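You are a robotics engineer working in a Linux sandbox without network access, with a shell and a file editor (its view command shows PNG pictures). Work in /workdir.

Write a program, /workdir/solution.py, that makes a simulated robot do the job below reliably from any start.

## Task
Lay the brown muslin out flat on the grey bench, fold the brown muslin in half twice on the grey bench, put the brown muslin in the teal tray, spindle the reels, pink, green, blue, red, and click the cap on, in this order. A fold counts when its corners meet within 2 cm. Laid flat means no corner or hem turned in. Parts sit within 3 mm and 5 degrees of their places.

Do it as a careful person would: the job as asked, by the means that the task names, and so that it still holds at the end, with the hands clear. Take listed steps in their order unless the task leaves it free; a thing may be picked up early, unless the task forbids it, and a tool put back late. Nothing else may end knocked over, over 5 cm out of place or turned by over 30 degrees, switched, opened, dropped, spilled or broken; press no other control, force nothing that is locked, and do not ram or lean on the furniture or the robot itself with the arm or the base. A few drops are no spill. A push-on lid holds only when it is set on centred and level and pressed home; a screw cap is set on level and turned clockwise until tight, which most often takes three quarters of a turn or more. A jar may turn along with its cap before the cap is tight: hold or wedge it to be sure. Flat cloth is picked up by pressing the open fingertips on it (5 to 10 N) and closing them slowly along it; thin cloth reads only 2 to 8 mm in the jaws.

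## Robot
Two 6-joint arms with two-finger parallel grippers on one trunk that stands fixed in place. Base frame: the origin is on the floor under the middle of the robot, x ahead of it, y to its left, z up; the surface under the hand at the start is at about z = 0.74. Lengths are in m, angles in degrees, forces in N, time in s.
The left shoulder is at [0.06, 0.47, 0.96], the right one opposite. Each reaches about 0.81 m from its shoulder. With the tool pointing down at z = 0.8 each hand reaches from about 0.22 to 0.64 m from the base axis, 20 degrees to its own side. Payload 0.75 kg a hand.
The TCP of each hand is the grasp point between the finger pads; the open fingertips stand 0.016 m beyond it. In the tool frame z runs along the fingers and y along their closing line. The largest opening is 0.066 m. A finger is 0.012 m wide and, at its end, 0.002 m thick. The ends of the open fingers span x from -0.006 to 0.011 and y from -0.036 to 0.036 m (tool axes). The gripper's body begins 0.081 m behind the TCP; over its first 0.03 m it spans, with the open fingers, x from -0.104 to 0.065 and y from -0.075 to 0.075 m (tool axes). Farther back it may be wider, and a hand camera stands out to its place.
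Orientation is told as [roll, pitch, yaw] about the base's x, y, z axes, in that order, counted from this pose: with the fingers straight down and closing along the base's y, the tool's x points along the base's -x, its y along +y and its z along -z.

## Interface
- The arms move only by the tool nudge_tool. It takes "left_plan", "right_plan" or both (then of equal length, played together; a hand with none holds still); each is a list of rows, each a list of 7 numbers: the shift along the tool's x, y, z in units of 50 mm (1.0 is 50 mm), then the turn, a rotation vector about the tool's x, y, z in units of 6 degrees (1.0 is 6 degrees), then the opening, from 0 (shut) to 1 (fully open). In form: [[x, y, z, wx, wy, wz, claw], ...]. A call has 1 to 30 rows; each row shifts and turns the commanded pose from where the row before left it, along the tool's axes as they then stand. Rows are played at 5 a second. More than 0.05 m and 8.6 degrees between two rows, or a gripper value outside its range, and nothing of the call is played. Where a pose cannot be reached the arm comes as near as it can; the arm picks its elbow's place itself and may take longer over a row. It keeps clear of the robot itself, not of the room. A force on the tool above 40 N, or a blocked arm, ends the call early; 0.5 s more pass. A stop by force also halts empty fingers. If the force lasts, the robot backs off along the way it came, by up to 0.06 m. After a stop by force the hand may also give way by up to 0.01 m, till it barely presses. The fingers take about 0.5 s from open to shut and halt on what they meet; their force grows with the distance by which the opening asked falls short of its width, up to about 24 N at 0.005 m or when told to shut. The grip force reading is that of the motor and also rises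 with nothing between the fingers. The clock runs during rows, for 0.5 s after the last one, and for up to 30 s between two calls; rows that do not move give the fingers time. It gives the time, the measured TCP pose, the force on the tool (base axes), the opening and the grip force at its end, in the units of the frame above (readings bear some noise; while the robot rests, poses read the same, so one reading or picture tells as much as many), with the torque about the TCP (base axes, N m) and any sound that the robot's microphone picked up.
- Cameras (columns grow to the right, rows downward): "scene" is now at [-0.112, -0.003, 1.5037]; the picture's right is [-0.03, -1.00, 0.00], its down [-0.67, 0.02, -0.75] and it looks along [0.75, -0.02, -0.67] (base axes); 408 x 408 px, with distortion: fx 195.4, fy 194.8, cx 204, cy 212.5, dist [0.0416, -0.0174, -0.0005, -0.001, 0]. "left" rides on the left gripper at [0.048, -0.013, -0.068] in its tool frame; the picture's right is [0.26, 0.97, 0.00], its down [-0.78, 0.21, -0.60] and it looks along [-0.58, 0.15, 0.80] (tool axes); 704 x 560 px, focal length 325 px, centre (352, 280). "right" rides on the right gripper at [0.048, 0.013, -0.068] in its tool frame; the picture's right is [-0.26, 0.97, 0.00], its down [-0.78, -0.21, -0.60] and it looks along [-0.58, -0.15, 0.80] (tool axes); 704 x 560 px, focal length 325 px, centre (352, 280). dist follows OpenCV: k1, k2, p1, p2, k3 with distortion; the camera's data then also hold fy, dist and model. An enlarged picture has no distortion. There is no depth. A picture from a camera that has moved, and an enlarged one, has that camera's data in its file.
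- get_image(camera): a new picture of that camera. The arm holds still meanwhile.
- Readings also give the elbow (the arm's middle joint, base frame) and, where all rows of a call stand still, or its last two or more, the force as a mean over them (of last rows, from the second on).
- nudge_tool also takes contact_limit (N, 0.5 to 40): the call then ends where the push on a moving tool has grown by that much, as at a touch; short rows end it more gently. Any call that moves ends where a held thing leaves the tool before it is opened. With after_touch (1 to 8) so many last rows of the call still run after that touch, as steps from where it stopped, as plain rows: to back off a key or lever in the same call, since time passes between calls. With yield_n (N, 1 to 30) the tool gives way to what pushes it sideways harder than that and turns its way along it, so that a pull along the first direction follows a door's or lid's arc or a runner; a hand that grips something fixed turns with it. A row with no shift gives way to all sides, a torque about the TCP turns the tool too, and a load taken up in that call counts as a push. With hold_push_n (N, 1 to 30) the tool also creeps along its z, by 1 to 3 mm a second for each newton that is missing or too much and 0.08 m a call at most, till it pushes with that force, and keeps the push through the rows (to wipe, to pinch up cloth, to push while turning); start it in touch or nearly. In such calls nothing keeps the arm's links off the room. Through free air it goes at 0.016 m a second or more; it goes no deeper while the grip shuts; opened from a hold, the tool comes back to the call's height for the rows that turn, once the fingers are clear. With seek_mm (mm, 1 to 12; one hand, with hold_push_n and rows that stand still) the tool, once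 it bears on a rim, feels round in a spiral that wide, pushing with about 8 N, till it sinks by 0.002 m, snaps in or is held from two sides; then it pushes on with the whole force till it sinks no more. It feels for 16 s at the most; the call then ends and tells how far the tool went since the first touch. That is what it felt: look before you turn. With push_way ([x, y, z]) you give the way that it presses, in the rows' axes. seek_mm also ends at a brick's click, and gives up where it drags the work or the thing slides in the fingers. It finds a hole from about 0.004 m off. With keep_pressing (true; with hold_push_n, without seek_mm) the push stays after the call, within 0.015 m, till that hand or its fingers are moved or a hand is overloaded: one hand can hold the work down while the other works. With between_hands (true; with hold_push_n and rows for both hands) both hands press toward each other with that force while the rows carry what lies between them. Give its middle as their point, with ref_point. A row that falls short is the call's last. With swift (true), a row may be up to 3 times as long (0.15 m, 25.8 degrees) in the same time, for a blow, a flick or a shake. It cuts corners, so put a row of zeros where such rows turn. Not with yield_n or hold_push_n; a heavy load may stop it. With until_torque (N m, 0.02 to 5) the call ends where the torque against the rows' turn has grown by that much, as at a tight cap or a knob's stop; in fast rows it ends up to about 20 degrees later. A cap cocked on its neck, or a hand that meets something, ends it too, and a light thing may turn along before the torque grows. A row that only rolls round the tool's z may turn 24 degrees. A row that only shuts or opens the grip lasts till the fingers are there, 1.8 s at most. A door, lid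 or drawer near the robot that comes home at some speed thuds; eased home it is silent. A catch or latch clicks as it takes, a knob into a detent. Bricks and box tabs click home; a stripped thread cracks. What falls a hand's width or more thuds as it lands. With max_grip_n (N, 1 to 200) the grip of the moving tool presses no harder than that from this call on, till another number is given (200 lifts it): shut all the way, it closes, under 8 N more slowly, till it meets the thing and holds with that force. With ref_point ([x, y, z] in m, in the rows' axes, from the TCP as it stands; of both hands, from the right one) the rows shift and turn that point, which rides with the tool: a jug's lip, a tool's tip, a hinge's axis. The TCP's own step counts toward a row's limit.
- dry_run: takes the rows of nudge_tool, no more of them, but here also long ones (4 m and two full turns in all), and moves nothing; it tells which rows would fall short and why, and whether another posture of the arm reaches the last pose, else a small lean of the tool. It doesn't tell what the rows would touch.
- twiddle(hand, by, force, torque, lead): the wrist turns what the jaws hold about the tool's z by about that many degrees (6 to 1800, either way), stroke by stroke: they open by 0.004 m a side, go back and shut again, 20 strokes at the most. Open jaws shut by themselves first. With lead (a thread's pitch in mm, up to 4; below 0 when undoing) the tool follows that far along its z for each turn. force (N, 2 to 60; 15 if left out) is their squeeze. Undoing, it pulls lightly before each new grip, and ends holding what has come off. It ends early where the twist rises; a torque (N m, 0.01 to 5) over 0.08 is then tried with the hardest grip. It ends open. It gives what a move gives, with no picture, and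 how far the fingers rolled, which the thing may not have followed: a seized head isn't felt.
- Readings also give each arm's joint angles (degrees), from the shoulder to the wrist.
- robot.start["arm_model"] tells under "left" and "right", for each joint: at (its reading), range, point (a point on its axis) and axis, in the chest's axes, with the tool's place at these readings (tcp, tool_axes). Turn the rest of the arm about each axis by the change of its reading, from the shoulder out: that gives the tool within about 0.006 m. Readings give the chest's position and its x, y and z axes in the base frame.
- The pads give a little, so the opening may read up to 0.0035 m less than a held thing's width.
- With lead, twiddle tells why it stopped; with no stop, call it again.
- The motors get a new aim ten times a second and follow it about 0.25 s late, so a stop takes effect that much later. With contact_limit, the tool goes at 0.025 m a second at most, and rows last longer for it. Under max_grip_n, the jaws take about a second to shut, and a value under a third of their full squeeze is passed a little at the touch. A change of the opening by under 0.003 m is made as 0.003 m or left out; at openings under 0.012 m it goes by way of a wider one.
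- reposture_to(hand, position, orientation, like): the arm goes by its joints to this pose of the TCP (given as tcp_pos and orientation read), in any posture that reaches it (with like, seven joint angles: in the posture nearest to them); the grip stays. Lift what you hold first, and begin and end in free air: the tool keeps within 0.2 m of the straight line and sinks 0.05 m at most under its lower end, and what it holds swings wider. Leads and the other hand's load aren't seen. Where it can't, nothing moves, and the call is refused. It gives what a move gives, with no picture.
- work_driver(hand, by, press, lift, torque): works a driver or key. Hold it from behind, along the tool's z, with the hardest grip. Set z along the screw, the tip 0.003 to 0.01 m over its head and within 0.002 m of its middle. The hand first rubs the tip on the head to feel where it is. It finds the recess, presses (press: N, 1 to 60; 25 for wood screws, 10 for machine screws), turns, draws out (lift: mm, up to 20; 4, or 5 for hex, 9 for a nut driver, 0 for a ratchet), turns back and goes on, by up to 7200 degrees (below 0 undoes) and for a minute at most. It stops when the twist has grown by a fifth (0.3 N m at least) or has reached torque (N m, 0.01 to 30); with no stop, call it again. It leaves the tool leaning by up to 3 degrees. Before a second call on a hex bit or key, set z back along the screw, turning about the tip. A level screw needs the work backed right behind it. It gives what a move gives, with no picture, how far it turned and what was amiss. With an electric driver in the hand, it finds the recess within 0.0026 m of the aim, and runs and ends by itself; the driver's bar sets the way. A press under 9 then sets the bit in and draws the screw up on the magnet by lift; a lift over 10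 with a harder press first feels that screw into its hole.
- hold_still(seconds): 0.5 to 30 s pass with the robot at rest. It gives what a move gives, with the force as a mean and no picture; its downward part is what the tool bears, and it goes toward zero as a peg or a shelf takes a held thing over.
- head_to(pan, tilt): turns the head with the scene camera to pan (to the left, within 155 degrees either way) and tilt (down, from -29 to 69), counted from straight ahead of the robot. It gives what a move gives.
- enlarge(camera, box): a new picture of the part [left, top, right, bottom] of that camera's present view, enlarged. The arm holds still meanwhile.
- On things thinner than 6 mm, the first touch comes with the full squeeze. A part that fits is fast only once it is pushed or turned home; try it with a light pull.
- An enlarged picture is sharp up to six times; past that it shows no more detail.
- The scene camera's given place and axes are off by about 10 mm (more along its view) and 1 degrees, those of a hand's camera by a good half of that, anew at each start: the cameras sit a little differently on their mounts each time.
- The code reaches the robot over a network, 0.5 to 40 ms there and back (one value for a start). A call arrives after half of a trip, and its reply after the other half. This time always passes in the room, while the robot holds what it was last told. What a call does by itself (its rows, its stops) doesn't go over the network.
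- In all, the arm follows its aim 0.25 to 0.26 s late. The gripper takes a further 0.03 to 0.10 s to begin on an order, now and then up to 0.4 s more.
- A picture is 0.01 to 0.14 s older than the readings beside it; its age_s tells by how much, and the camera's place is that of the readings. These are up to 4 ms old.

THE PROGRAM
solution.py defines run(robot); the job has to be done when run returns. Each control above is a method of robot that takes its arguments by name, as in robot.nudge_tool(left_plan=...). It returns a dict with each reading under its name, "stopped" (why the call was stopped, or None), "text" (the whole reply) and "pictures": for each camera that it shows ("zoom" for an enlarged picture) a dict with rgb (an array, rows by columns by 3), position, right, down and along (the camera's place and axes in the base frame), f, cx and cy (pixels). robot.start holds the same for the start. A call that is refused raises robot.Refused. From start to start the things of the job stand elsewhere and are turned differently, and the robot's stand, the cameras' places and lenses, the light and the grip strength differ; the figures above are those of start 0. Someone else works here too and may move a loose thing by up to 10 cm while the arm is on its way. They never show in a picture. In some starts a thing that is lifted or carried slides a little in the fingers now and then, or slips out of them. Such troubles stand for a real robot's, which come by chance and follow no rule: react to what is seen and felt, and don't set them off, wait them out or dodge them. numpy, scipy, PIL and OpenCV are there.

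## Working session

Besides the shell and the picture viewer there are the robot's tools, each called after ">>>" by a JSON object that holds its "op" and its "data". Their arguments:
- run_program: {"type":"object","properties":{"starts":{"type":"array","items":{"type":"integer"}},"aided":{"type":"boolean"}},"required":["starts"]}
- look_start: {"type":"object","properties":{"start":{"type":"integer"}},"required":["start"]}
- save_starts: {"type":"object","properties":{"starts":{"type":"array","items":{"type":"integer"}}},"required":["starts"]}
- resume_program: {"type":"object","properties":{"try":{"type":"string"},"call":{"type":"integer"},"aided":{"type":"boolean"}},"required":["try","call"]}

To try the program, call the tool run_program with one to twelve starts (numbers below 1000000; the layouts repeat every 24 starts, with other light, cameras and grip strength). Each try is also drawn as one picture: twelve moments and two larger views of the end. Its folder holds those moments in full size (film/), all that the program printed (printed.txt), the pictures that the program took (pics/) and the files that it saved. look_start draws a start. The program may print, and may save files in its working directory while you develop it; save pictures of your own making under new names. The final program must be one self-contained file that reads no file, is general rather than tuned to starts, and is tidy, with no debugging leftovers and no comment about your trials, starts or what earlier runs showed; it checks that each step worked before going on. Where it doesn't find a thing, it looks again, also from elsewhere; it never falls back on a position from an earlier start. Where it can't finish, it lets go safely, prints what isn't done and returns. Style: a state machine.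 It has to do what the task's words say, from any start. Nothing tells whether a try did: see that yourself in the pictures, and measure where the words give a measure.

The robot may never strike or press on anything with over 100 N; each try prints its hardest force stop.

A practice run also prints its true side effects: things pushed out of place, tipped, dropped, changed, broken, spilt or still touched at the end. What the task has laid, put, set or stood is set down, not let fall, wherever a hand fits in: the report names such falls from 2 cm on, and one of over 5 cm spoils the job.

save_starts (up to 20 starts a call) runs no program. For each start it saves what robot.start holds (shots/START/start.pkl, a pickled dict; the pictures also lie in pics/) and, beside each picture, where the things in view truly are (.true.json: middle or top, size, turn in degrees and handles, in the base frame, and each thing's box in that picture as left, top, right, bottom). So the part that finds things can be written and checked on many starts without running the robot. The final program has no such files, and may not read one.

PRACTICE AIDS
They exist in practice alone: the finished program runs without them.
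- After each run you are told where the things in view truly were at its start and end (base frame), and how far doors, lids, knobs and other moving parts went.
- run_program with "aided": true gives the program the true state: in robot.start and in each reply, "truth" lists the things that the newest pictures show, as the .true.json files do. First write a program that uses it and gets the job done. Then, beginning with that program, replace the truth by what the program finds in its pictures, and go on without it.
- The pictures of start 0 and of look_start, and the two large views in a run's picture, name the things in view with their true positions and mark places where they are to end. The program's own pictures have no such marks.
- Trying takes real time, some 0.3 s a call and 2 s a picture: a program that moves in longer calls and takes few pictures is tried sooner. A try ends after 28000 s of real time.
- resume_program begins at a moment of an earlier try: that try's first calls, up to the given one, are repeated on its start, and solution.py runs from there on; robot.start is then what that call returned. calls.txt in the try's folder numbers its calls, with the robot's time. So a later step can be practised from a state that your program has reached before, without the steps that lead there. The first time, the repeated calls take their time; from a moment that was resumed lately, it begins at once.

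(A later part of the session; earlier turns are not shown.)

>>> {"op": "resume_program", "data": {"try": "077_start14", "call": 165, "aided": true}}

```text
start 14: the program ran to its end; ended at 375 s after 73 calls; force stops 0; side effects: ck tray was pushed out of place; picture: runs/084_start14/film.png
truly, at the start (base frame, m): brown muslin middle [0.536, 0.073, 0.763], its own corners [[0.502, 0.062, 0.741], [0.557, -0.037, 0.756], [0.5, 0.121, 0.789], [0.489, 0.205, 0.746]], 18% lying open; grey bench top [0.68, 0.035, 0.74], turned -90.0 degrees; tray top [0.434, 0.324, 0.745], turned -90.0 degrees; pink lace reel middle [0.422, -0.282, 0.76], turned -176.0 degrees; green lace reel middle [0.311, -0.159, 0.756], turned -144.0 degrees; blue lace reel middle [0.392, -0.385, 0.756], turned -86.0 degrees; red lace reel middle [0.314, -0.298, 0.758], turned -81.0 degrees; wooden end cap middle [0.47, -0.183, 0.757], turned -60.0 degrees; small project board middle [0.47, -0.27, 0.744], turned -90.0 degrees; reel spindle middle [0.56, -0.245, 0.805], turned -90.0 degrees; teal tray middle [0.434, 0.324, 0.755], turned -90.0 degrees
truly, at the end (base frame, m): brown muslin middle [0.36, 0.033, 0.743], its own corners [[0.277, 0.099, 0.756], [0.264, 0.115, 0.757], [0.258, 0.087, 0.726], [0.28, 0.09, 0.741]], 28% lying open; grey bench top [0.68, 0.035, 0.74], turned -90.0 degrees; tray top [0.418, 0.573, 0.745], turned -89.0 degrees; pink lace reel middle [0.422, -0.282, 0.76], turned -176.0 degrees; green lace reel middle [0.311, -0.159, 0.756], turned -144.0 degrees; blue lace reel middle [0.392, -0.385, 0.756], turned -86.0 degrees; red lace reel middle [0.314, -0.298, 0.758], turned -81.0 degrees; wooden end cap middle [0.47, -0.183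, 0.757], turned -60.0 degrees; teal tray middle [0.418, 0.573, 0.755], turned -89.0 degrees; small project board middle [0.47, -0.27, 0.744], turned -90.0 degrees; reel spindle middle [0.56, -0.245, 0.805], turned -90.0 degrees; yellow t-shirt middle [0.643, 0.549, 0.772], its own corners (two of the hem, then the upper outer ends) [[0.564, 0.545, 0.741], [0.636, 0.553, 0.741], [0.692, 0.451, 0.741], [0.588, 0.626, 0.741]], the middle of its top edge [0.727, 0.527, 0.745], 20% lying open
```

```bash
cd /workdir && C=5 H=300 ./shown 1 '[sght][0-9r]*'
```

```text
14:48:24
runs/084_start14/
     true [[0.63, -0.041, 0.748], [0.349, -0.057, 0.741], [0.341, 0.3, 0.743], [0.617, 0.286, 0.764]] open 0.88 top 0.764
  pressed hem [0.353, 0.289] yaw -89 [172 t273.8] left tip[0.3532, 0.2882, 0.7441] lean0 F[0.2, -2.0, 8.5] w0.0415
  shut [174 t277.2] left tip[0.3531, 0.2897, 0.7601] lean0 F[0.4, 0.2, -3.2] w0.0018
  pressed hem [0.355, -0.03] yaw 91 [181 t282.4] right tip[0.355, -0.0285, 0.7433] lean1 F[2.6, 4.2, 9.0] w0.042
  shut [183 t291.9] right tip[0.3543, -0.0293, 0.7635] lean0 F[1.5, 1.7, -3.0] w0.0018
     true [[0.328, 0.019, 0.741], [0.507, 0.037, 0.936], [0.505, 0.376, 0.947], [0.31, 0.365, 0.743]] open 0.53 top 0.959
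   seen left [0.31, 0.365] [0.321, 0.366, 81.136, 0.0, 0.003]
   seen right [0.331, 0.023] [0.34, 0.066, 53.84, 0.0, 0.002] [0.343, 0.022, 86.195, 0.001, 0.0]
   held [-17.0, 1.0, -9.0] [-14.0, 5.0, -21.0] low [0.357, 0.019] [0.336, 0.361] top 0.765
   open [-15.0, -3.0, -3.0] [12.0, 3.0, -9.0] low [0.354, 0.023] [0.317, 0.364] top 0.757
     true [[0.339, 0.02, 0.741], [0.354, 0.023, 0.744], [0.317, 0.364, 0.75], [0.329, 0.367, 0.741]] open 0.49 top 0.757
     true [[0.339, 0.02, 0.741], [0.354, 0.023, 0.744], [0.317, 0.364, 0.75], [0.329, 0.367, 0.741]] open 0.49 top 0.757
  pressed hem [0.499, 0.038] yaw 0 [210 t331.9] left tip[0.4987, 0.0381, 0.7443] lean12 F[0.8, -0.6, 7.9] w0.0419
  shut [212 t341.2] left tip[0.5015, 0.0369, 0.7661] lean12 F[4.1, -4.1, -2.4] w0.0023
  pressed hem [0.37, 0.018] yaw 0 [219 t346.7] right tip[0.3692, 0.0196, 0.7468] lean35 F[1.4, 2.7, 10.5] w0.0423
  shut [221 t356.1] right tip[0.3685, 0.0176, 0.7678] lean36 F[0.8, 2.6, -2.4] w0.0021
     true [[0.323, -0.084, 0.922], [0.318, -0.084, 0.922], [0.262, 0.091, 0.73], [0.286, 0.096, 0.741]] open 0.3 top 0.953
  lower {'left': array([0.44982943, 0.12903247]), 'right': array([0.27963907, 0.09625256])} [226 t360.2] left tip[0.4627, -0.0841, 0.9318] lean30 F[-3.4, 3.8, -0.5] w0.0023 [226 t360.2] right tip[0.3311, -0.083
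   seen left [0.45, 0.129] [0.464, 0.115, 146.072, 0.003, 0.001] [0.446, 0.131, 78.303, 0.001, 0.003]
   seen right [0.28, 0.096] [0.282, 0.099, 100.38, 0.0, 0.001]
   held [29.0, -10.0, 19.0] [24.0, -10.0, 18.0] [23.0, 2.0, 12.0] low [0.26, 0.103] [0.26, 0.103] [0.26, 0.103] top 0.777
   open [19.0, 12.0, 30.0] [6.0, 28.0, 31.0] [22.0, 3.0, 15.0] low [0.259, 0.088] [0.259, 0.088] [0.259, 0.088] top 0.761
     true [[0.278, 0.1, 0.756], [0.265, 0.116, 0.757], [0.259, 0.088, 0.726], [0.281, 0.091, 0.741]] open 0.28 top 0.761
```

View /workdir/view/a.png

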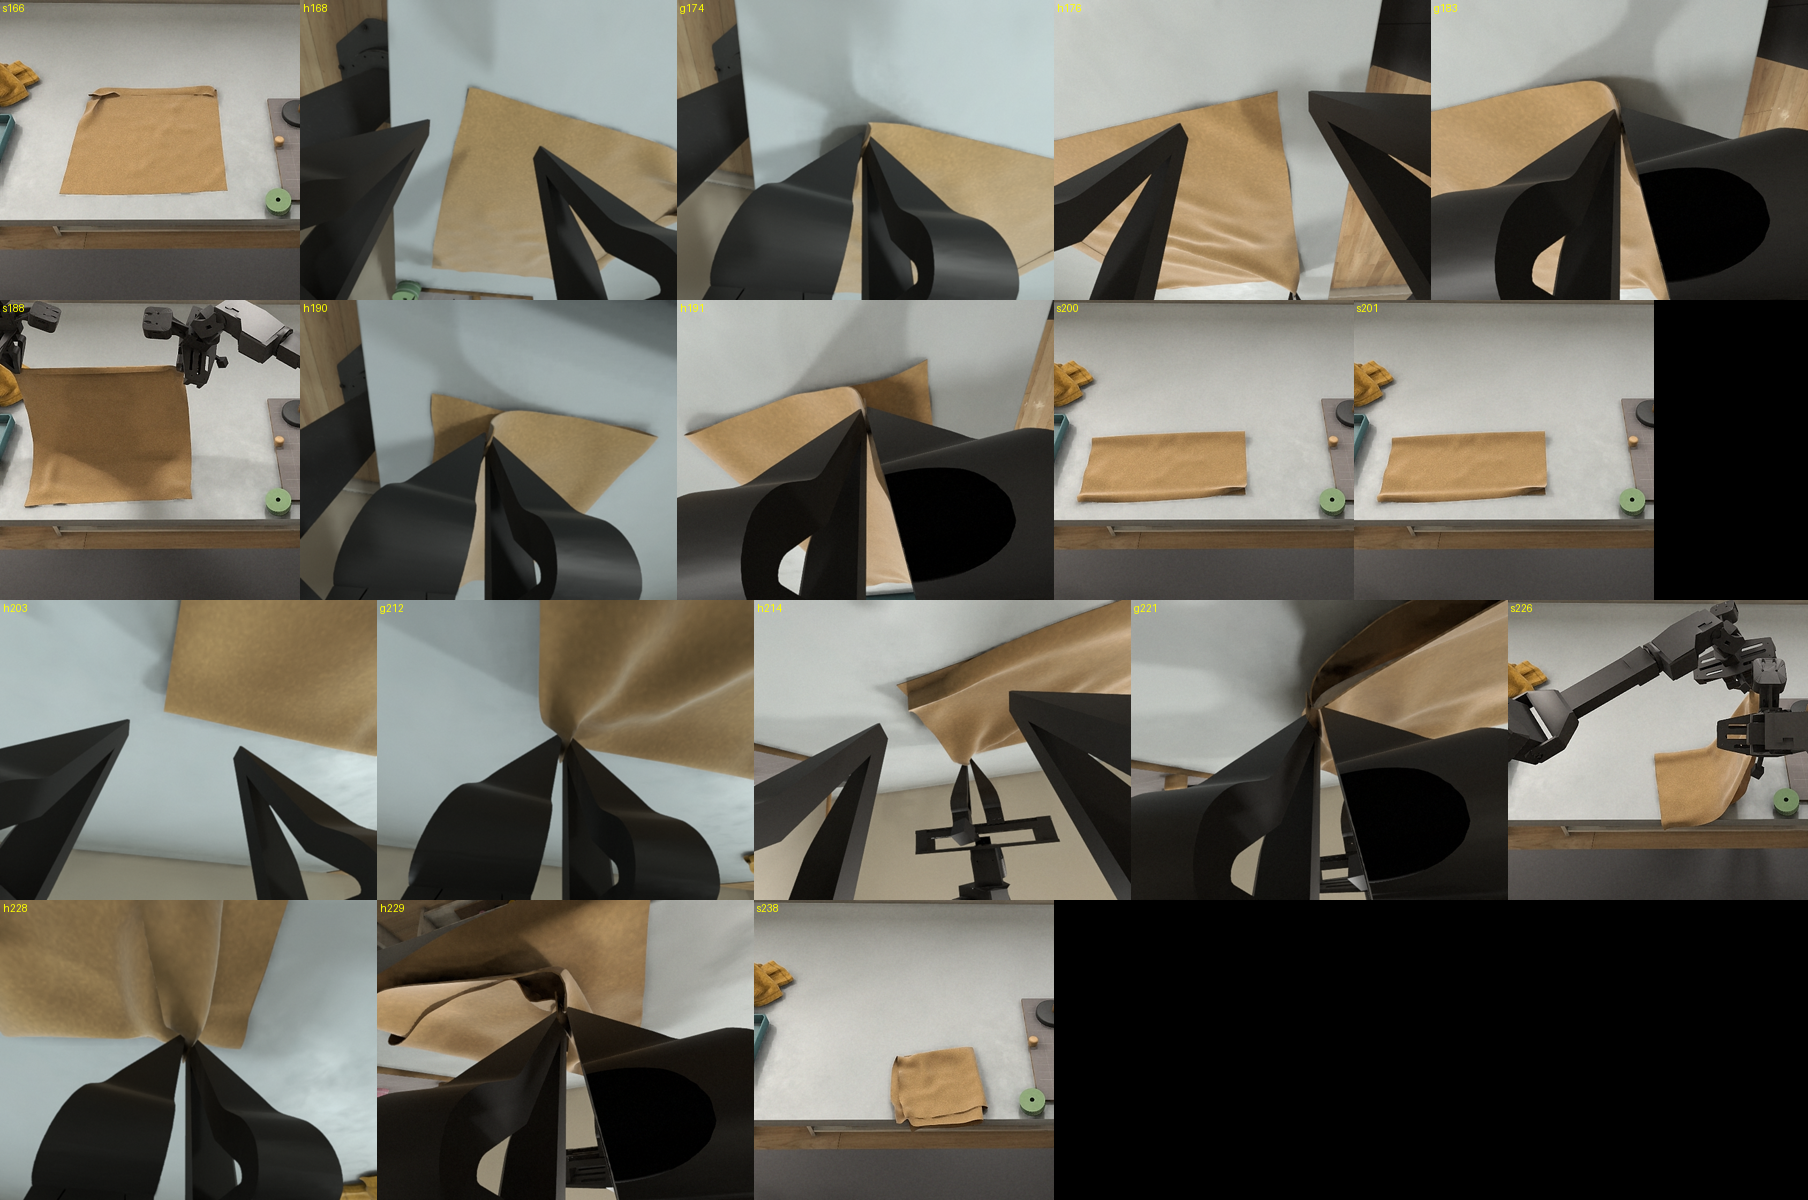

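```bash
cd /workdir && wc -l src/*.py && cat src/g_muslin.py
```

```text
  306 src/a_geometry.py
  139 src/b_rig.py
  327 src/c_vision.py
  250 src/d_calibration.py
   59 src/e_handling.py
  439 src/g_muslin.py
   88 src/y_job.py
    0 src/z_run.py
 1608 total


# ---------------------------------------------------------------- the muslin

# The open fingers stand on both sides of a tip ("across"), both on the cloth ("on"), or astride a hem by its corner ("hem").
Grip = namedtuple("Grip", "cost target spot axes opening kind")

STRADDLE_OPENING, STRADDLE_PRESS, BITE = 0.064, 5.0, 0.017
PINCH_OPENING, PINCH_PRESS = 0.042, 6.0
HEM_BITE, HEM_INSET = 0.013, 0.012      # a grip on a hem lies that far inside it, and that far from its end
HEM_SPAN = 0.329        # between the fingertips, when they hold a hem taut
STACK_INSET, STACK_LEAN, FLIP_UNCURL = 0.016, 36.0, 0.008
UNCURL = 0.014          # let go, a hem comes to lie that far beyond the fingertips
PATS, PAT_PRESS = (0.034, 0.021, 0.009), 2.0    # distances from the corner, and force
# Distance still to go and height of a hand that lays a hanging cloth out behind it, in cloth lengths.
LAY_ROUTE = ((1.15, 1.06), (1.15, 0.92), (0.8, 0.85), (0.57, 0.64), (0.36, 0.43), (0.18, 0.22), (0.06, 0.1), (0.0, 0.055))
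# Distance from the bench's front edge and height of hands that draw the cloth up over that edge,
# and then lay all of it or half of it on the bench.
EDGE_ROUTE = ((0.07, 0.33), (0.02, 0.36), (-0.05, 0.36), (-0.05, 0.25), (0.05, 0.23))
WHOLE_ROUTE = ((0.15, 0.18), (0.26, 0.09), (0.325, 0.035), (0.355, 0.016))
HALF_ROUTE = ((0.14, 0.21), (0.225, 0.2))
STRIP_MIDDLE = 0.21     # the first fold is made here, so that both hands reach the strip's right end
# Share of the way and height of hands that bring the held end back over the lower half.
RETURN_ROUTE = ((0.25, 0.15), (0.55, 0.093), (0.8, 0.055), (1.0, 0.036))


def bench_pose(spot, axes, rise=0.0):
    """The pose with the fingertips that far above the spot."""
    return tip_pose(at_height(spot, BENCH_Z + 0.002 + rise + FINGERTIP_HALF_WIDTH * abs(axes[2, 0])), axes)


def hover_pose(grip):
    """The pose from which the hand's camera sees the spot of the grip."""
    return bench_pose(grip.spot - 0.04 * grip.axes[:2, 2], grip.axes, 0.05)


class Muslin:
    """Spreading, folding and carrying the muslin on the free part of the bench."""

    def __init__(self, rig, front, right, posts):
        self.rig, self.front, self.right, self.posts = rig, front, right, posts
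        self.place = np.array([front + 0.032, max(right + 0.02, -0.04)])    # of the near right corner, laid flat
        self.near = np.array([front + 0.2, right + 0.15])
        self.laid_by_hem = False
        self.chance = np.random.default_rng(0)

    # -- looking

    def see(self):
        zone = at_height(rectangle((self.front + 0.21, self.right + 0.2), (0.46, 0.6), 0.0), BENCH_Z)
        sheet = Sheet(self.rig.scene_view(zone), Chart((self.front - 0.002, -0.45), (0.95, 0.7), 0.0015), self.near, 0.004)
        self.near = sheet.middle
        snap(self.rig, sheet)  #D
        return sheet

    def see_close(self, hand, spot, radius=0.075):
        low = np.maximum(spot - radius, [self.front, -np.inf])
        view = self.rig.look(hand)
        save(f'h{self.rig.ncall:03d}', view)  #D
        return Sheet(view, Chart(low, spot + radius, radius / 110), spot, 0.0006)

    @staticmethod
    def is_flat(sheet):
        tips = sheet.corners()
        sides = [norm(a.corner - b.corner) for a, b in zip(tips, tips[1:] + tips[:1])]
        return all(map(is_square, tips)) and min(sides) > CLOTH_SIDE - 0.017 and sheet.share > 0.94

    def lies_ready(self, sheet):
        """Whether the cloth lies flat, and where both hands can fold it."""
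        right, _, _, left = (tip.corner for tip in sheet.corners())
        return (self.is_flat(sheet) and abs(right[1] - self.place[1]) < 0.04 and abs(heading(left - right) - 90) < 8
                and self.front + 0.017 < min(left[0], right[0]) < self.front + 0.1)

    # -- taking hold

    def fits(self, hand, spot, axes, opening):
        fingers = spot + np.outer((1, -1), opening / 2 * axes[:2, 1])
        return (fingers[:, 0].min() > self.front + 0.002 and fingers[:, 1].min() > self.right - 0.065
                and clearance(hand, bench_pose(spot, axes), opening, self.posts) > 0.006)

    @staticmethod
    def straddles(sheet, tip, yaw, bite):
        """Spots and openings for a grip across the tip, the best first."""
        ways = ((sheet.straddle_spot(tip, yaw, opening, share * bite), opening)
                for share in (1.0, 0.85, 0.7) for opening in (STRADDLE_OPENING, 0.054))
        return ((spot, opening) for spot, opening in ways if spot is not None)

    def plan_grip(self, hand, sheet, target, tip=None):
        """The best way for that hand to take the cloth at the target, or None; across the tip, if there is one."""
        arm, options = self.rig.arms[hand], []
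        ahead = arm.heading_to(target)
        for yaw in ahead + np.arange(-110, 111, 10):
            askew = abs(wrap(yaw - heading(tip.inward), 180)) if tip else 0.0
            strain = askew / 40 + abs(yaw - ahead) / 150
            if tip and askew < 35:
                options += [(strain + rank / 5, yaw, spot, opening, "across")
                            for rank, (spot, opening) in enumerate(self.straddles(sheet, tip, yaw, BITE))]
            spot = sheet.pinch_spot(target, yaw, PINCH_OPENING)
            if spot is not None:
                options.append((strain + 100 * norm(spot - target), yaw, spot, PINCH_OPENING, "on"))
        best = None
        for cost, yaw, spot, opening, kind in sorted(options, key=lambda option: option[0]):
            if best and cost >= best.cost:
                break
            axes = arm.level_grip(at_height(spot, BENCH_Z), yaw)
            if axes is not None and self.fits(hand, spot, axes, opening):
                grip = Grip(cost + (lean_of(axes) / 25) ** 2, target, spot, axes, opening, kind)
                best = grip if best is None or grip.cost < best.cost else best
        return best

    def corner_grip(self, hand, tip):
        """The grip straight across a square corner."""
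        arm = self.rig.arms[hand]
        spot = tip.corner + BITE * tip.inward
        yaw = arm.heading_to(spot) + wrap(heading(tip.inward) - arm.heading_to(spot), 180)
        axes = arm.level_grip(at_height(spot, BENCH_Z), yaw)
        if axes is None:
            raise Trouble(f"a corner is out of the {hand} hand's reach")
        return Grip(0.0, tip.point, spot, axes, STRADDLE_OPENING, "across")

    def hem_grip(self, hand, tip, along, inset=HEM_INSET, yaw=None, lean=0.0):
        """The grip on the hem that runs along from a square corner, or None; its ridge does not shorten the hem."""
        spot = tip.corner + inset * along + HEM_BITE * perp(along) * np.sign(perp(along) @ tip.inward)
        axes = self.rig.arms[hand].level_grip(at_height(spot, BENCH_Z), heading(along) if yaw is None else yaw, lean)
        if axes is None or not self.fits(hand, spot, axes, PINCH_OPENING):
            return None
        return Grip((lean_of(axes) / 25) ** 2, tip.corner, spot, axes, PINCH_OPENING, "hem")

    def hem_grips(self, tips):
        along = unit(tips["right"].corner - tips["left"].corner)
        return {hand: self.hem_grip(hand, tips[hand], SIDE[hand] * along) for hand in HANDS}

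    def hover(self, grips):
        travel(self.rig, {h: hover_pose(g) for h, g in grips.items()}, 0.86,
               opening={h: STRADDLE_OPENING for h in grips}, step=0.045)

    def aim(self, hand, grip, bite, exactly):
        """The grip as the hand's own camera sees it from just above."""
        sheet, yaw = self.see_close(hand, grip.spot), yaw_of(grip.axes)
        if grip.kind == "hem":
            tip = min(sheet.tips(0.032), key=lambda tip: norm(tip.corner - grip.target), default=None)
            if tip is None or norm(tip.corner - grip.target) > 0.03:
                raise Trouble("the corner is not where it was seen")
            return grip._replace(target=tip.corner, spot=grip.spot + tip.corner - grip.target)
        tips = [tip for tip in sheet.tips(0.024) if grip.kind == "across" and norm(tip.point - grip.target) < 0.03]
        for tip in sorted(tips, key=lambda tip: norm(tip.point - grip.target)):
            for spot, opening in self.straddles(sheet, tip, yaw, bite):
                if self.fits(hand, spot, grip.axes, opening):
                    return grip._replace(target=tip.point, spot=spot, opening=opening)
        spot = None if exactly else sheet.pinch_spot(grip.spot, yaw, PINCH_OPENING)
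        if spot is None or norm(spot - grip.spot) > 0.035 or not self.fits(hand, spot, grip.axes, PINCH_OPENING):
            raise Trouble("the muslin is not where it was seen")
        return grip._replace(spot=spot, opening=PINCH_OPENING, kind="on")

    def holds(self, hand):
        return self.rig.jaws[hand] == 0 and self.rig.opening(hand) > 0.0005

    def take(self, hand, grip, bite=BITE, exactly=False):
        """From just above, press the open fingertips down and shut them slowly; gives the grip as it was made."""
        rig = self.rig
        for _ in range(3):
            grip = self.aim(hand, grip, bite, exactly)
            opening, press = grip.opening, STRADDLE_PRESS if grip.kind == "across" else PINCH_PRESS
            down = bench_pose(grip.spot, grip.axes)
            rig.move({hand: bench_pose(grip.spot, grip.axes, 0.015)}, within=0.002, opening={hand: opening})
            if norm(rig.pose(hand)[0] - down[0]) > 0.025:
                raise Trouble("a hand did not get down to the muslin")
            rig.follow({hand: [down, rig.arms[hand].pressing_pose(*down, -0.7 * press * UP)]}, step=0.008, pressing=True)
            rig.set_jaws({hand: opening}, rows=2, **pushing_down(rig, hand, press))
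            log('  pressed', grip.kind, f3(grip.spot), 'yaw', round(yaw_of(grip.axes)), st(rig, hand))  #D
            for _ in range(4):
                if not rig.set_jaws({hand: 0.0}, rows=1 + int(rig.jaws[hand] / 0.007), **pushing_down(rig, hand, press)):
                    break
                rig.jaws[hand], rig.aim[hand] = rig.opening(hand), read_pose(rig.reading, hand)
            rig.follow({hand: [down, bench_pose(grip.spot, grip.axes, 0.015)]}, step=0.012)
            log('  shut', st(rig, hand)); save(f'g{rig.ncall:03d}', rig.look(hand))  #D
            if self.holds(hand):
                return grip
            rig.move({hand: hover_pose(grip)}, opening={hand: STRADDLE_OPENING})
        raise Trouble("the fingers did not catch the muslin")

    # -- carrying

    def carry(self, routes, step=0.03, within=None):
        """Take the cloth through waypoints (tip, axes), the hands leaning as far as their arms need."""
        rig = self.rig
        poses = {h: [reachable_pose(rig, h, tip, axes) for tip, axes in route] for h, route in routes.items()}
        stopped = rig.follow(poses, step=step) or rig.correct({h: route[-1] for h, route in poses.items()}, within)
        if stopped or not all(self.holds(hand) for hand in routes):
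            raise Trouble("the muslin slipped out of the fingers")

    def glide(self, goals, step=0.035):
        """Carry the cloth straight to each hand's (tip, axes)."""
        rig, routes = self.rig, {}
        shares = np.linspace(0, 1, 2 + int(max(norm(tip - rig.tip(h)) for h, (tip, _) in goals.items()) / 0.07))[1:]
        for hand, (tip, axes) in goals.items():
            here, now, last = rig.tip(hand), rig.pose(hand)[1], reachable_pose(rig, hand, tip, axes)[1]
            routes[hand] = [(here + t * (tip - here), now @ turn(t * rotvec_of(now.T @ last))) for t in shares]
        self.carry(routes, step)

    def stretch(self, most):
        """Move the hands apart until the cloth holds them back; tells how far apart they keep it taut."""
        rig, gain = self.rig, 0.016
        while True:
            apart = rig.tip("left") - rig.tip("right")
            if norm(apart) > most - 0.008:
                return min(norm(apart), most)
            self.carry({h: [(rig.tip(h) + SIDE[h] * 0.008 * unit(apart), rig.pose(h)[1])] for h in HANDS})
            gain, last = norm(rig.tip("left") - rig.tip("right")) - norm(apart), gain
            log('   stretch', f3(norm(apart) + gain), f3(gain), f3(rig.force('right')[1] - rig.force('left')[1], 1))  #D
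            if gain + last < 0.02:
                return norm(apart) - 0.004

    def lay(self, ends, axes, way, length, room=1.15):
        """Lay the hanging cloth out behind the hands as they go that way to their ends, over room lengths at most."""
        routes = {h: [(end + at_height(-min(back, room) * length * way, up * length), axes[h]) for back, up in LAY_ROUTE]
                  for h, end in ends.items()}
        self.glide({h: route[0] for h, route in routes.items()})
        self.carry({h: route[1:] for h, route in routes.items()}, step=0.022)

    def release(self, hands, opening=0.04, rows=2):
        """Open the hands where they are and take them away."""
        rig = self.rig
        rig.set_jaws({h: opening for h in hands}, rows)
        rig.follow({h: [reachable_pose(rig, h, rig.tip(h) + 0.05 * UP, rig.pose(h)[1])] for h in hands}, step=0.02)
        park(rig)

    def put_down(self):
        """Lower whatever the hands still hold of the cloth onto the free part of the bench, and let go."""
        rig = self.rig
        holding = [h for h in HANDS if self.holds(h)]
        if holding:
            inward = np.mean([np.clip(rig.tip(h)[:2], self.place + 0.08, self.place + (0.16, 0.2)) - rig.tip(h)[:2]
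                              for h in holding], 0) * (len(holding) == 1 or np.array([1, 0]))
            rig.follow({h: [reachable_pose(rig, h, at_height(rig.tip(h)[:2] + inward, z), pointing(yaw_of(rig.pose(h)[1])))
                            for z in (rig.tip(h)[2], BENCH_Z + 0.04)] for h in holding})
            self.release(holding)

    # -- spreading

    def open_further(self, sheet):
        """One step toward flat: lay the cloth out by a hem if one shows, else open it crosswise."""
        hem = self.plan_hem(sheet) if sheet.share > (0.7 if self.laid_by_hem else 0.3) else None
        self.laid_by_hem = False
        if hem:
            self.lay_by_hem(sheet, *hem)
            self.laid_by_hem = True
        else:
            self.open_crosswise(self.lift_by_a_corner(sheet))

    def lift_by_a_corner(self, sheet):
        choices = [(grip.cost / 3 + corner_doubt(tip) / 2 - 25 * norm(tip.point - sheet.middle) + self.chance.random(), hand, grip)
                   for tip in sheet.tips() for hand in HANDS for grip in [self.plan_grip(hand, sheet, tip.point, tip)] if grip]
        if not choices:
            raise Trouble("no part of the muslin is within reach")
        _, hand, grip = min(choices, key=lambda choice: choice[0])
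        self.hover({hand: grip})
        self.take(hand, grip)
        axes = pointing(self.rig.arms[hand].heading_to(sheet.middle))
        self.glide({hand: (at_height((self.rig.tip(hand)[:2] + sheet.middle) / 2, BENCH_Z + 0.2), axes)})
        self.glide({hand: (at_height(self.place + (0.1, 0.11), BENCH_Z + 0.47), axes)})
        return hand

    def open_crosswise(self, hand):
        """One hand holds the cloth by a corner. The other takes it beside the opposite one, and both lay it out."""
        rig, other = self.rig, OTHER[hand]
        first, last = ((self.front + 0.08, 0.21), (self.front + 0.2, self.right + 0.02)) if hand == "right" else (
            (self.front + 0.1, self.right + 0.05), (self.front + 0.2, self.right + 0.42))
        first, last = np.array(first), np.array(last)
        axes = pointing(rig.arms[hand].heading_to((first + last) / 2))
        route = [(at_height(first + t * (last - first), BENCH_Z + up), axes)
                 for t, up in ((0, 0.46), (0.15, 0.42), (0.4, 0.33), (0.65, 0.24), (0.85, 0.17), (1, 0.13))]
        self.glide({hand: route[0]})
        self.carry({hand: route[1:]}, step=0.025)
        sheet = self.see()
        end = sheet.tip_toward(heading(first - last)).index
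        beside = [sheet.edge[(end + k * round(0.06 / sheet.STEP)) % len(sheet.edge)] for k in (1, -1)]
        grips = [grip for point in beside for grip in [self.plan_grip(other, sheet, point)] if grip]
        if not grips:
            raise Trouble("the trailing end of the muslin is out of reach")
        grip = min(grips, key=lambda grip: grip.cost)
        self.hover({other: grip})
        self.take(other, grip)
        apart = np.clip(norm(rig.tip("left") - rig.tip("right")) - 0.02, 0.22, 0.4)
        axes = {h: pointing(-SIDE[h] * 35) for h in HANDS}
        self.glide({h: (np.array([self.front + 0.08, self.right + 0.22 + SIDE[h] * apart / 2, BENCH_Z + 0.3]), axes[h])
                    for h in HANDS})
        apart = self.stretch(0.43)
        self.lay({h: np.array([self.front + 0.29, self.right + 0.02 + apart * (h == "left"), BENCH_Z]) for h in HANDS},
                 axes, toward(0), 0.24)
        self.release(HANDS)

    def plan_hem(self, sheet):
        """Both hands' tips and grips for the pair of tips that looks most like the ends of a hem, or None."""
        choices, grips = [], {}
        for a, b in itertools.permutations(sheet.tips(), 2):
            length = norm(b.point - a.point)
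            bow = np.abs((sheet.arc(a.index, b.index) - a.point) @ perp(unit(b.point - a.point))).max()
            if 0.26 < length < 0.365 and bow < 0.04:
                tips = dict(zip(("right", "left"), sorted((a, b), key=lambda tip: tip.point[1])))
                for hand, tip in tips.items():
                    if (hand, tip.index) not in grips:
                        grips[hand, tip.index] = self.plan_grip(hand, sheet, tip.point, tip)
                pair = {hand: grips[hand, tip.index] for hand, tip in tips.items()}
                if all(pair.values()):
                    doubt = abs(length - 0.338) / 0.02 + bow / 0.012 + corner_doubt(a) + corner_doubt(b)
                    choices.append((doubt + sum(grip.cost for grip in pair.values()) / 4 + self.chance.random(), tips, pair))
                log('  hem', f3(a.point), f3(b.point), f3(choices[-1][0], 1) if all(pair.values()) else None)  #D
        return min(choices, key=lambda choice: choice[0])[1:] if choices else None

    def lay_by_hem(self, sheet, tips, grips):
        """Lift the cloth by the ends of a hem, and lay it out over the bench's edge."""
        hem = tips["left"].point - tips["right"].point
        grips = self.take_both(grips, BITE, exactly=False)
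        axes = {h: pointing(np.clip(wrap(yaw_of(g.axes) + 90 - heading(hem)), -70, 70)) for h, g in grips.items()}
        span = grips["left"].spot - grips["right"].spot
        apart, centre = min(norm(span) - 0.02, HEM_SPAN), grips["right"].spot + span / 2
        middle = self.place[1] + CLOTH_SIDE / 2 - 0.02
        self.glide({h: (at_height(centre + SIDE[h] * apart / 2 * unit(span) + 0.4 * (sheet.middle - centre), BENCH_Z + 0.15),
                        grips[h].axes) for h in HANDS})
        self.glide({h: (np.array([self.front + 0.12, middle + SIDE[h] * apart / 2, BENCH_Z + 0.33]), axes[h]) for h in HANDS})
        self.draw_over_edge(middle, self.stretch(HEM_SPAN), axes, WHOLE_ROUTE)
        self.release(HANDS)

    def draw_over_edge(self, middle, apart, axes, route):
        """Hang the cloth in front of the bench and draw it up over the edge, which strokes its hem out."""
        for part, step in ((EDGE_ROUTE[:3], 0.03), (EDGE_ROUTE[3:] + route, 0.024)):
            self.carry({h: [(np.array([self.front + x, middle + SIDE[h] * apart / 2, BENCH_Z + up]), axes[h]) for x, up in part]
                        for h in HANDS}, step)

    # -- folding

    def carry_over(self, ends, route, axes, step, within=None):
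        """Carry the cloth toward the ends through a route of (share of the way, height)."""
        starts = {h: self.rig.tip(h)[:2] for h in HANDS}
        self.carry({h: [(at_height(start + t * (ends[h] - start), BENCH_Z + up), axes[h]) for t, up in route]
                    for h, start in starts.items()}, step, within)

    def take_both(self, grips, bite=BITE, exactly=True):
        if not all(grips.values()):
            raise Trouble("a corner is out of reach")
        self.hover(grips)
        return {hand: self.take(hand, grip, bite, exactly) for hand, grip in grips.items()}

    def fold_once(self, sheet):
        """Draw the cloth over the edge by its near hem until half of it lies, and lay the held half back over it."""
        near_right, _, _, near_left = sheet.corners()
        self.take_both(self.hem_grips({"left": near_left, "right": near_right}))
        checkpoint(JOB[0], 'gripped')  #D
        axes, middle = {h: pointing(-SIDE[h] * 90) for h in HANDS}, STRIP_MIDDLE
        self.carry_over({h: np.array([self.front + 0.1, middle + SIDE[h] * HEM_SPAN / 2]) for h in HANDS},
                        ((0.4, 0.1), (1.0, 0.25)), axes, 0.03)
        for _ in range(3):
            self.draw_over_edge(middle, HEM_SPAN, axes, HALF_ROUTE)
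            lower = self.see()
            tips = {h: lower.tip_toward(SIDE[h] * 135) for h in HANDS}
            width = norm(tips["left"].corner - tips["right"].corner)
            if all(map(is_square, tips.values())) and width > CLOTH_SIDE - 0.014:
                return self.lay_back({h: tip.corner for h, tip in tips.items()}, toward(0), HEM_SPAN, ((width - HEM_SPAN) / 2, UNCURL), axes)
        raise Trouble("the free half of the muslin does not lie down flat")

    def fold_twice(self, sheet):
        """Lift the strip's right end and lay it over onto the left end, which stays on the bench.

        The right hand has the two corners, the left hand the end of the crease."""
        near_right, far_right, _, _ = sheet.corners()
        along, width = unit(far_right.corner - near_right.corner), norm(far_right.corner - near_right.corner)
        grips = self.take_both({"left": self.hem_grip("left", far_right, -along, yaw=heading(along)),
                                "right": self.hem_grip("right", near_right, along, STACK_INSET, lean=STACK_LEAN)})
        checkpoint(JOB[0], 'gripped2')  #D
        span, axes = norm(grips["left"].spot - grips["right"].spot), {"left": pointing(0), "right": pointing(0, STACK_LEAN)}
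        lifted = np.array([self.front + 0.05, max(self.right + 0.015, -0.085)])
        self.carry_over({"left": lifted + (span, 0.0), "right": lifted}, ((0.4, 0.08), (1.0, 0.19)), axes, 0.025, 0.004)
        lower = self.see()
        near = lower.tip_toward(135)
        if not is_square(near):
            raise Trouble("the strip's left end does not lie flat")
        end = lower.arc(near.index - round(0.6 * width / lower.STEP), near.index - 10)
        corners = {"left": near.corner - width * fit_line(end)[1], "right": near.corner}
        log('  lower', corners, st(self.rig, 'left'), st(self.rig, 'right'))  #D
        self.lay_back(corners, toward(-90), span, (STACK_INSET - 0.003, FLIP_UNCURL), axes)

    def corner_seen(self, hand, near, within):
        """The square corner that the hand's camera sees near that place, or None."""
        try:
            tips = self.see_close(hand, near).tips(0.024)
        except Trouble:
            return None
        log('   seen', hand, f3(near), *[f3([*t.corner, t.angle, t.crooked, t.blunt]) for t in tips if norm(t.corner - near) < 0.05])  #D
        return min((tip.corner for tip in tips if is_square(tip) and norm(tip.corner - near) < within),
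                   key=lambda corner: norm(corner - near), default=None)

    def lay_back(self, corners, way, span, insets, axes):
        """Bring the held end back onto the corners of the lower half, which runs that way from them, and let it go.

        insets place the right hand's fingertips from its corner: toward the other corner, and into the cloth."""
        def goals(short):
            along = unit(corners["left"] - corners["right"])
            right = corners["right"] + insets[0] * along + (insets[1] + short) * perp(along) * np.sign(perp(along) @ way)
            return {"left": right + span * along, "right": right}

        rig = self.rig
        checkpoint(JOB[0], 'half')  #D
        self.carry_over(goals(0.035), RETURN_ROUTE, axes, 0.018)
        shifts = {hand: seen - corner for hand, corner in corners.items()
                  for seen in [self.corner_seen(hand, corner, 0.025)] if seen is not None}
        corners = {hand: corner + shifts.get(hand, shifts.get(OTHER[hand], 0.0)) for hand, corner in corners.items()}
        self.carry_over(goals(0.0), ((0.6, 0.022), (1.0, 0.014)), axes, 0.012, 0.002)
        pairs = PAIRS[-1 if span > 0.25 else 1]; peek(rig, 'held', pairs); checkpoint(JOB[0], 'held')  #D
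        rig.move({h: bench_pose(spot, rig.aimed_pose(h)[1], 0.004) for h, spot in goals(0.0).items()}, step=0.008)
        self.release(HANDS, 0.04, rows=6)
        peek(rig, 'open', pairs); self.see()  #D

    def pat(self, corners, inward, axes):
        """Press raised corners flat with the shut fingertips, working outward along their diagonals."""
        rig = self.rig
        for back in PATS:
            poses = {h: [reachable_pose(rig, h, at_height(corner + back * inward[h], BENCH_Z + up), axes[h]) for up in (0.04, 0.004)]
                     for h, corner in corners.items()}
            travel(rig, {h: above for h, (above, _) in poses.items()}, 0.86 if back == PATS[0] else BENCH_Z,
                   opening={h: 0.0 for h in poses}, step=0.045)
            rig.follow({h: [down, rig.arms[h].pressing_pose(*down, -PAT_PRESS * UP)] for h, (_, down) in poses.items()},
                       0.012, pressing=True)
            log('  pat', *[st(rig, h) for h in poses])  #D
            rig.follow({h: p[::-1] for h, p in poses.items()}, step=0.025)

    def lay_in_tray(self, sheet, tray):
        """Take all four corners in one grip and lay the folded cloth in along the tray's diagonal."""
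        rig, grip = self.rig, self.corner_grip("left", sheet.tip_toward(135))
        self.take_both({"left": grip}, 0.026)
        way, length = toward(tray[2] - 45), 0.225
        axes = pointing(heading(way))
        self.glide({"left": (at_height((grip.spot + sheet.middle) / 2, BENCH_Z + 0.12), grip.axes)}, step=0.025)
        self.glide({"left": (at_height(sheet.middle, BENCH_Z + 0.29), axes)}, step=0.025)
        end = at_height(tray[:2] + 0.102 * way, BENCH_Z + TRAY_FLOOR + 0.005)
        self.glide({"left": (end + at_height(-length * way, 0.29), axes)})
        save(f's{rig.ncall:03d}', rig.scene_view(rig.tip('left') - [0, 0, 0.12], 0.2)); checkpoint(JOB[0], 'hanging')  #D
        self.lay({"left": end}, {"left": axes}, way, length, 1.0)
        self.release(["left"])
```

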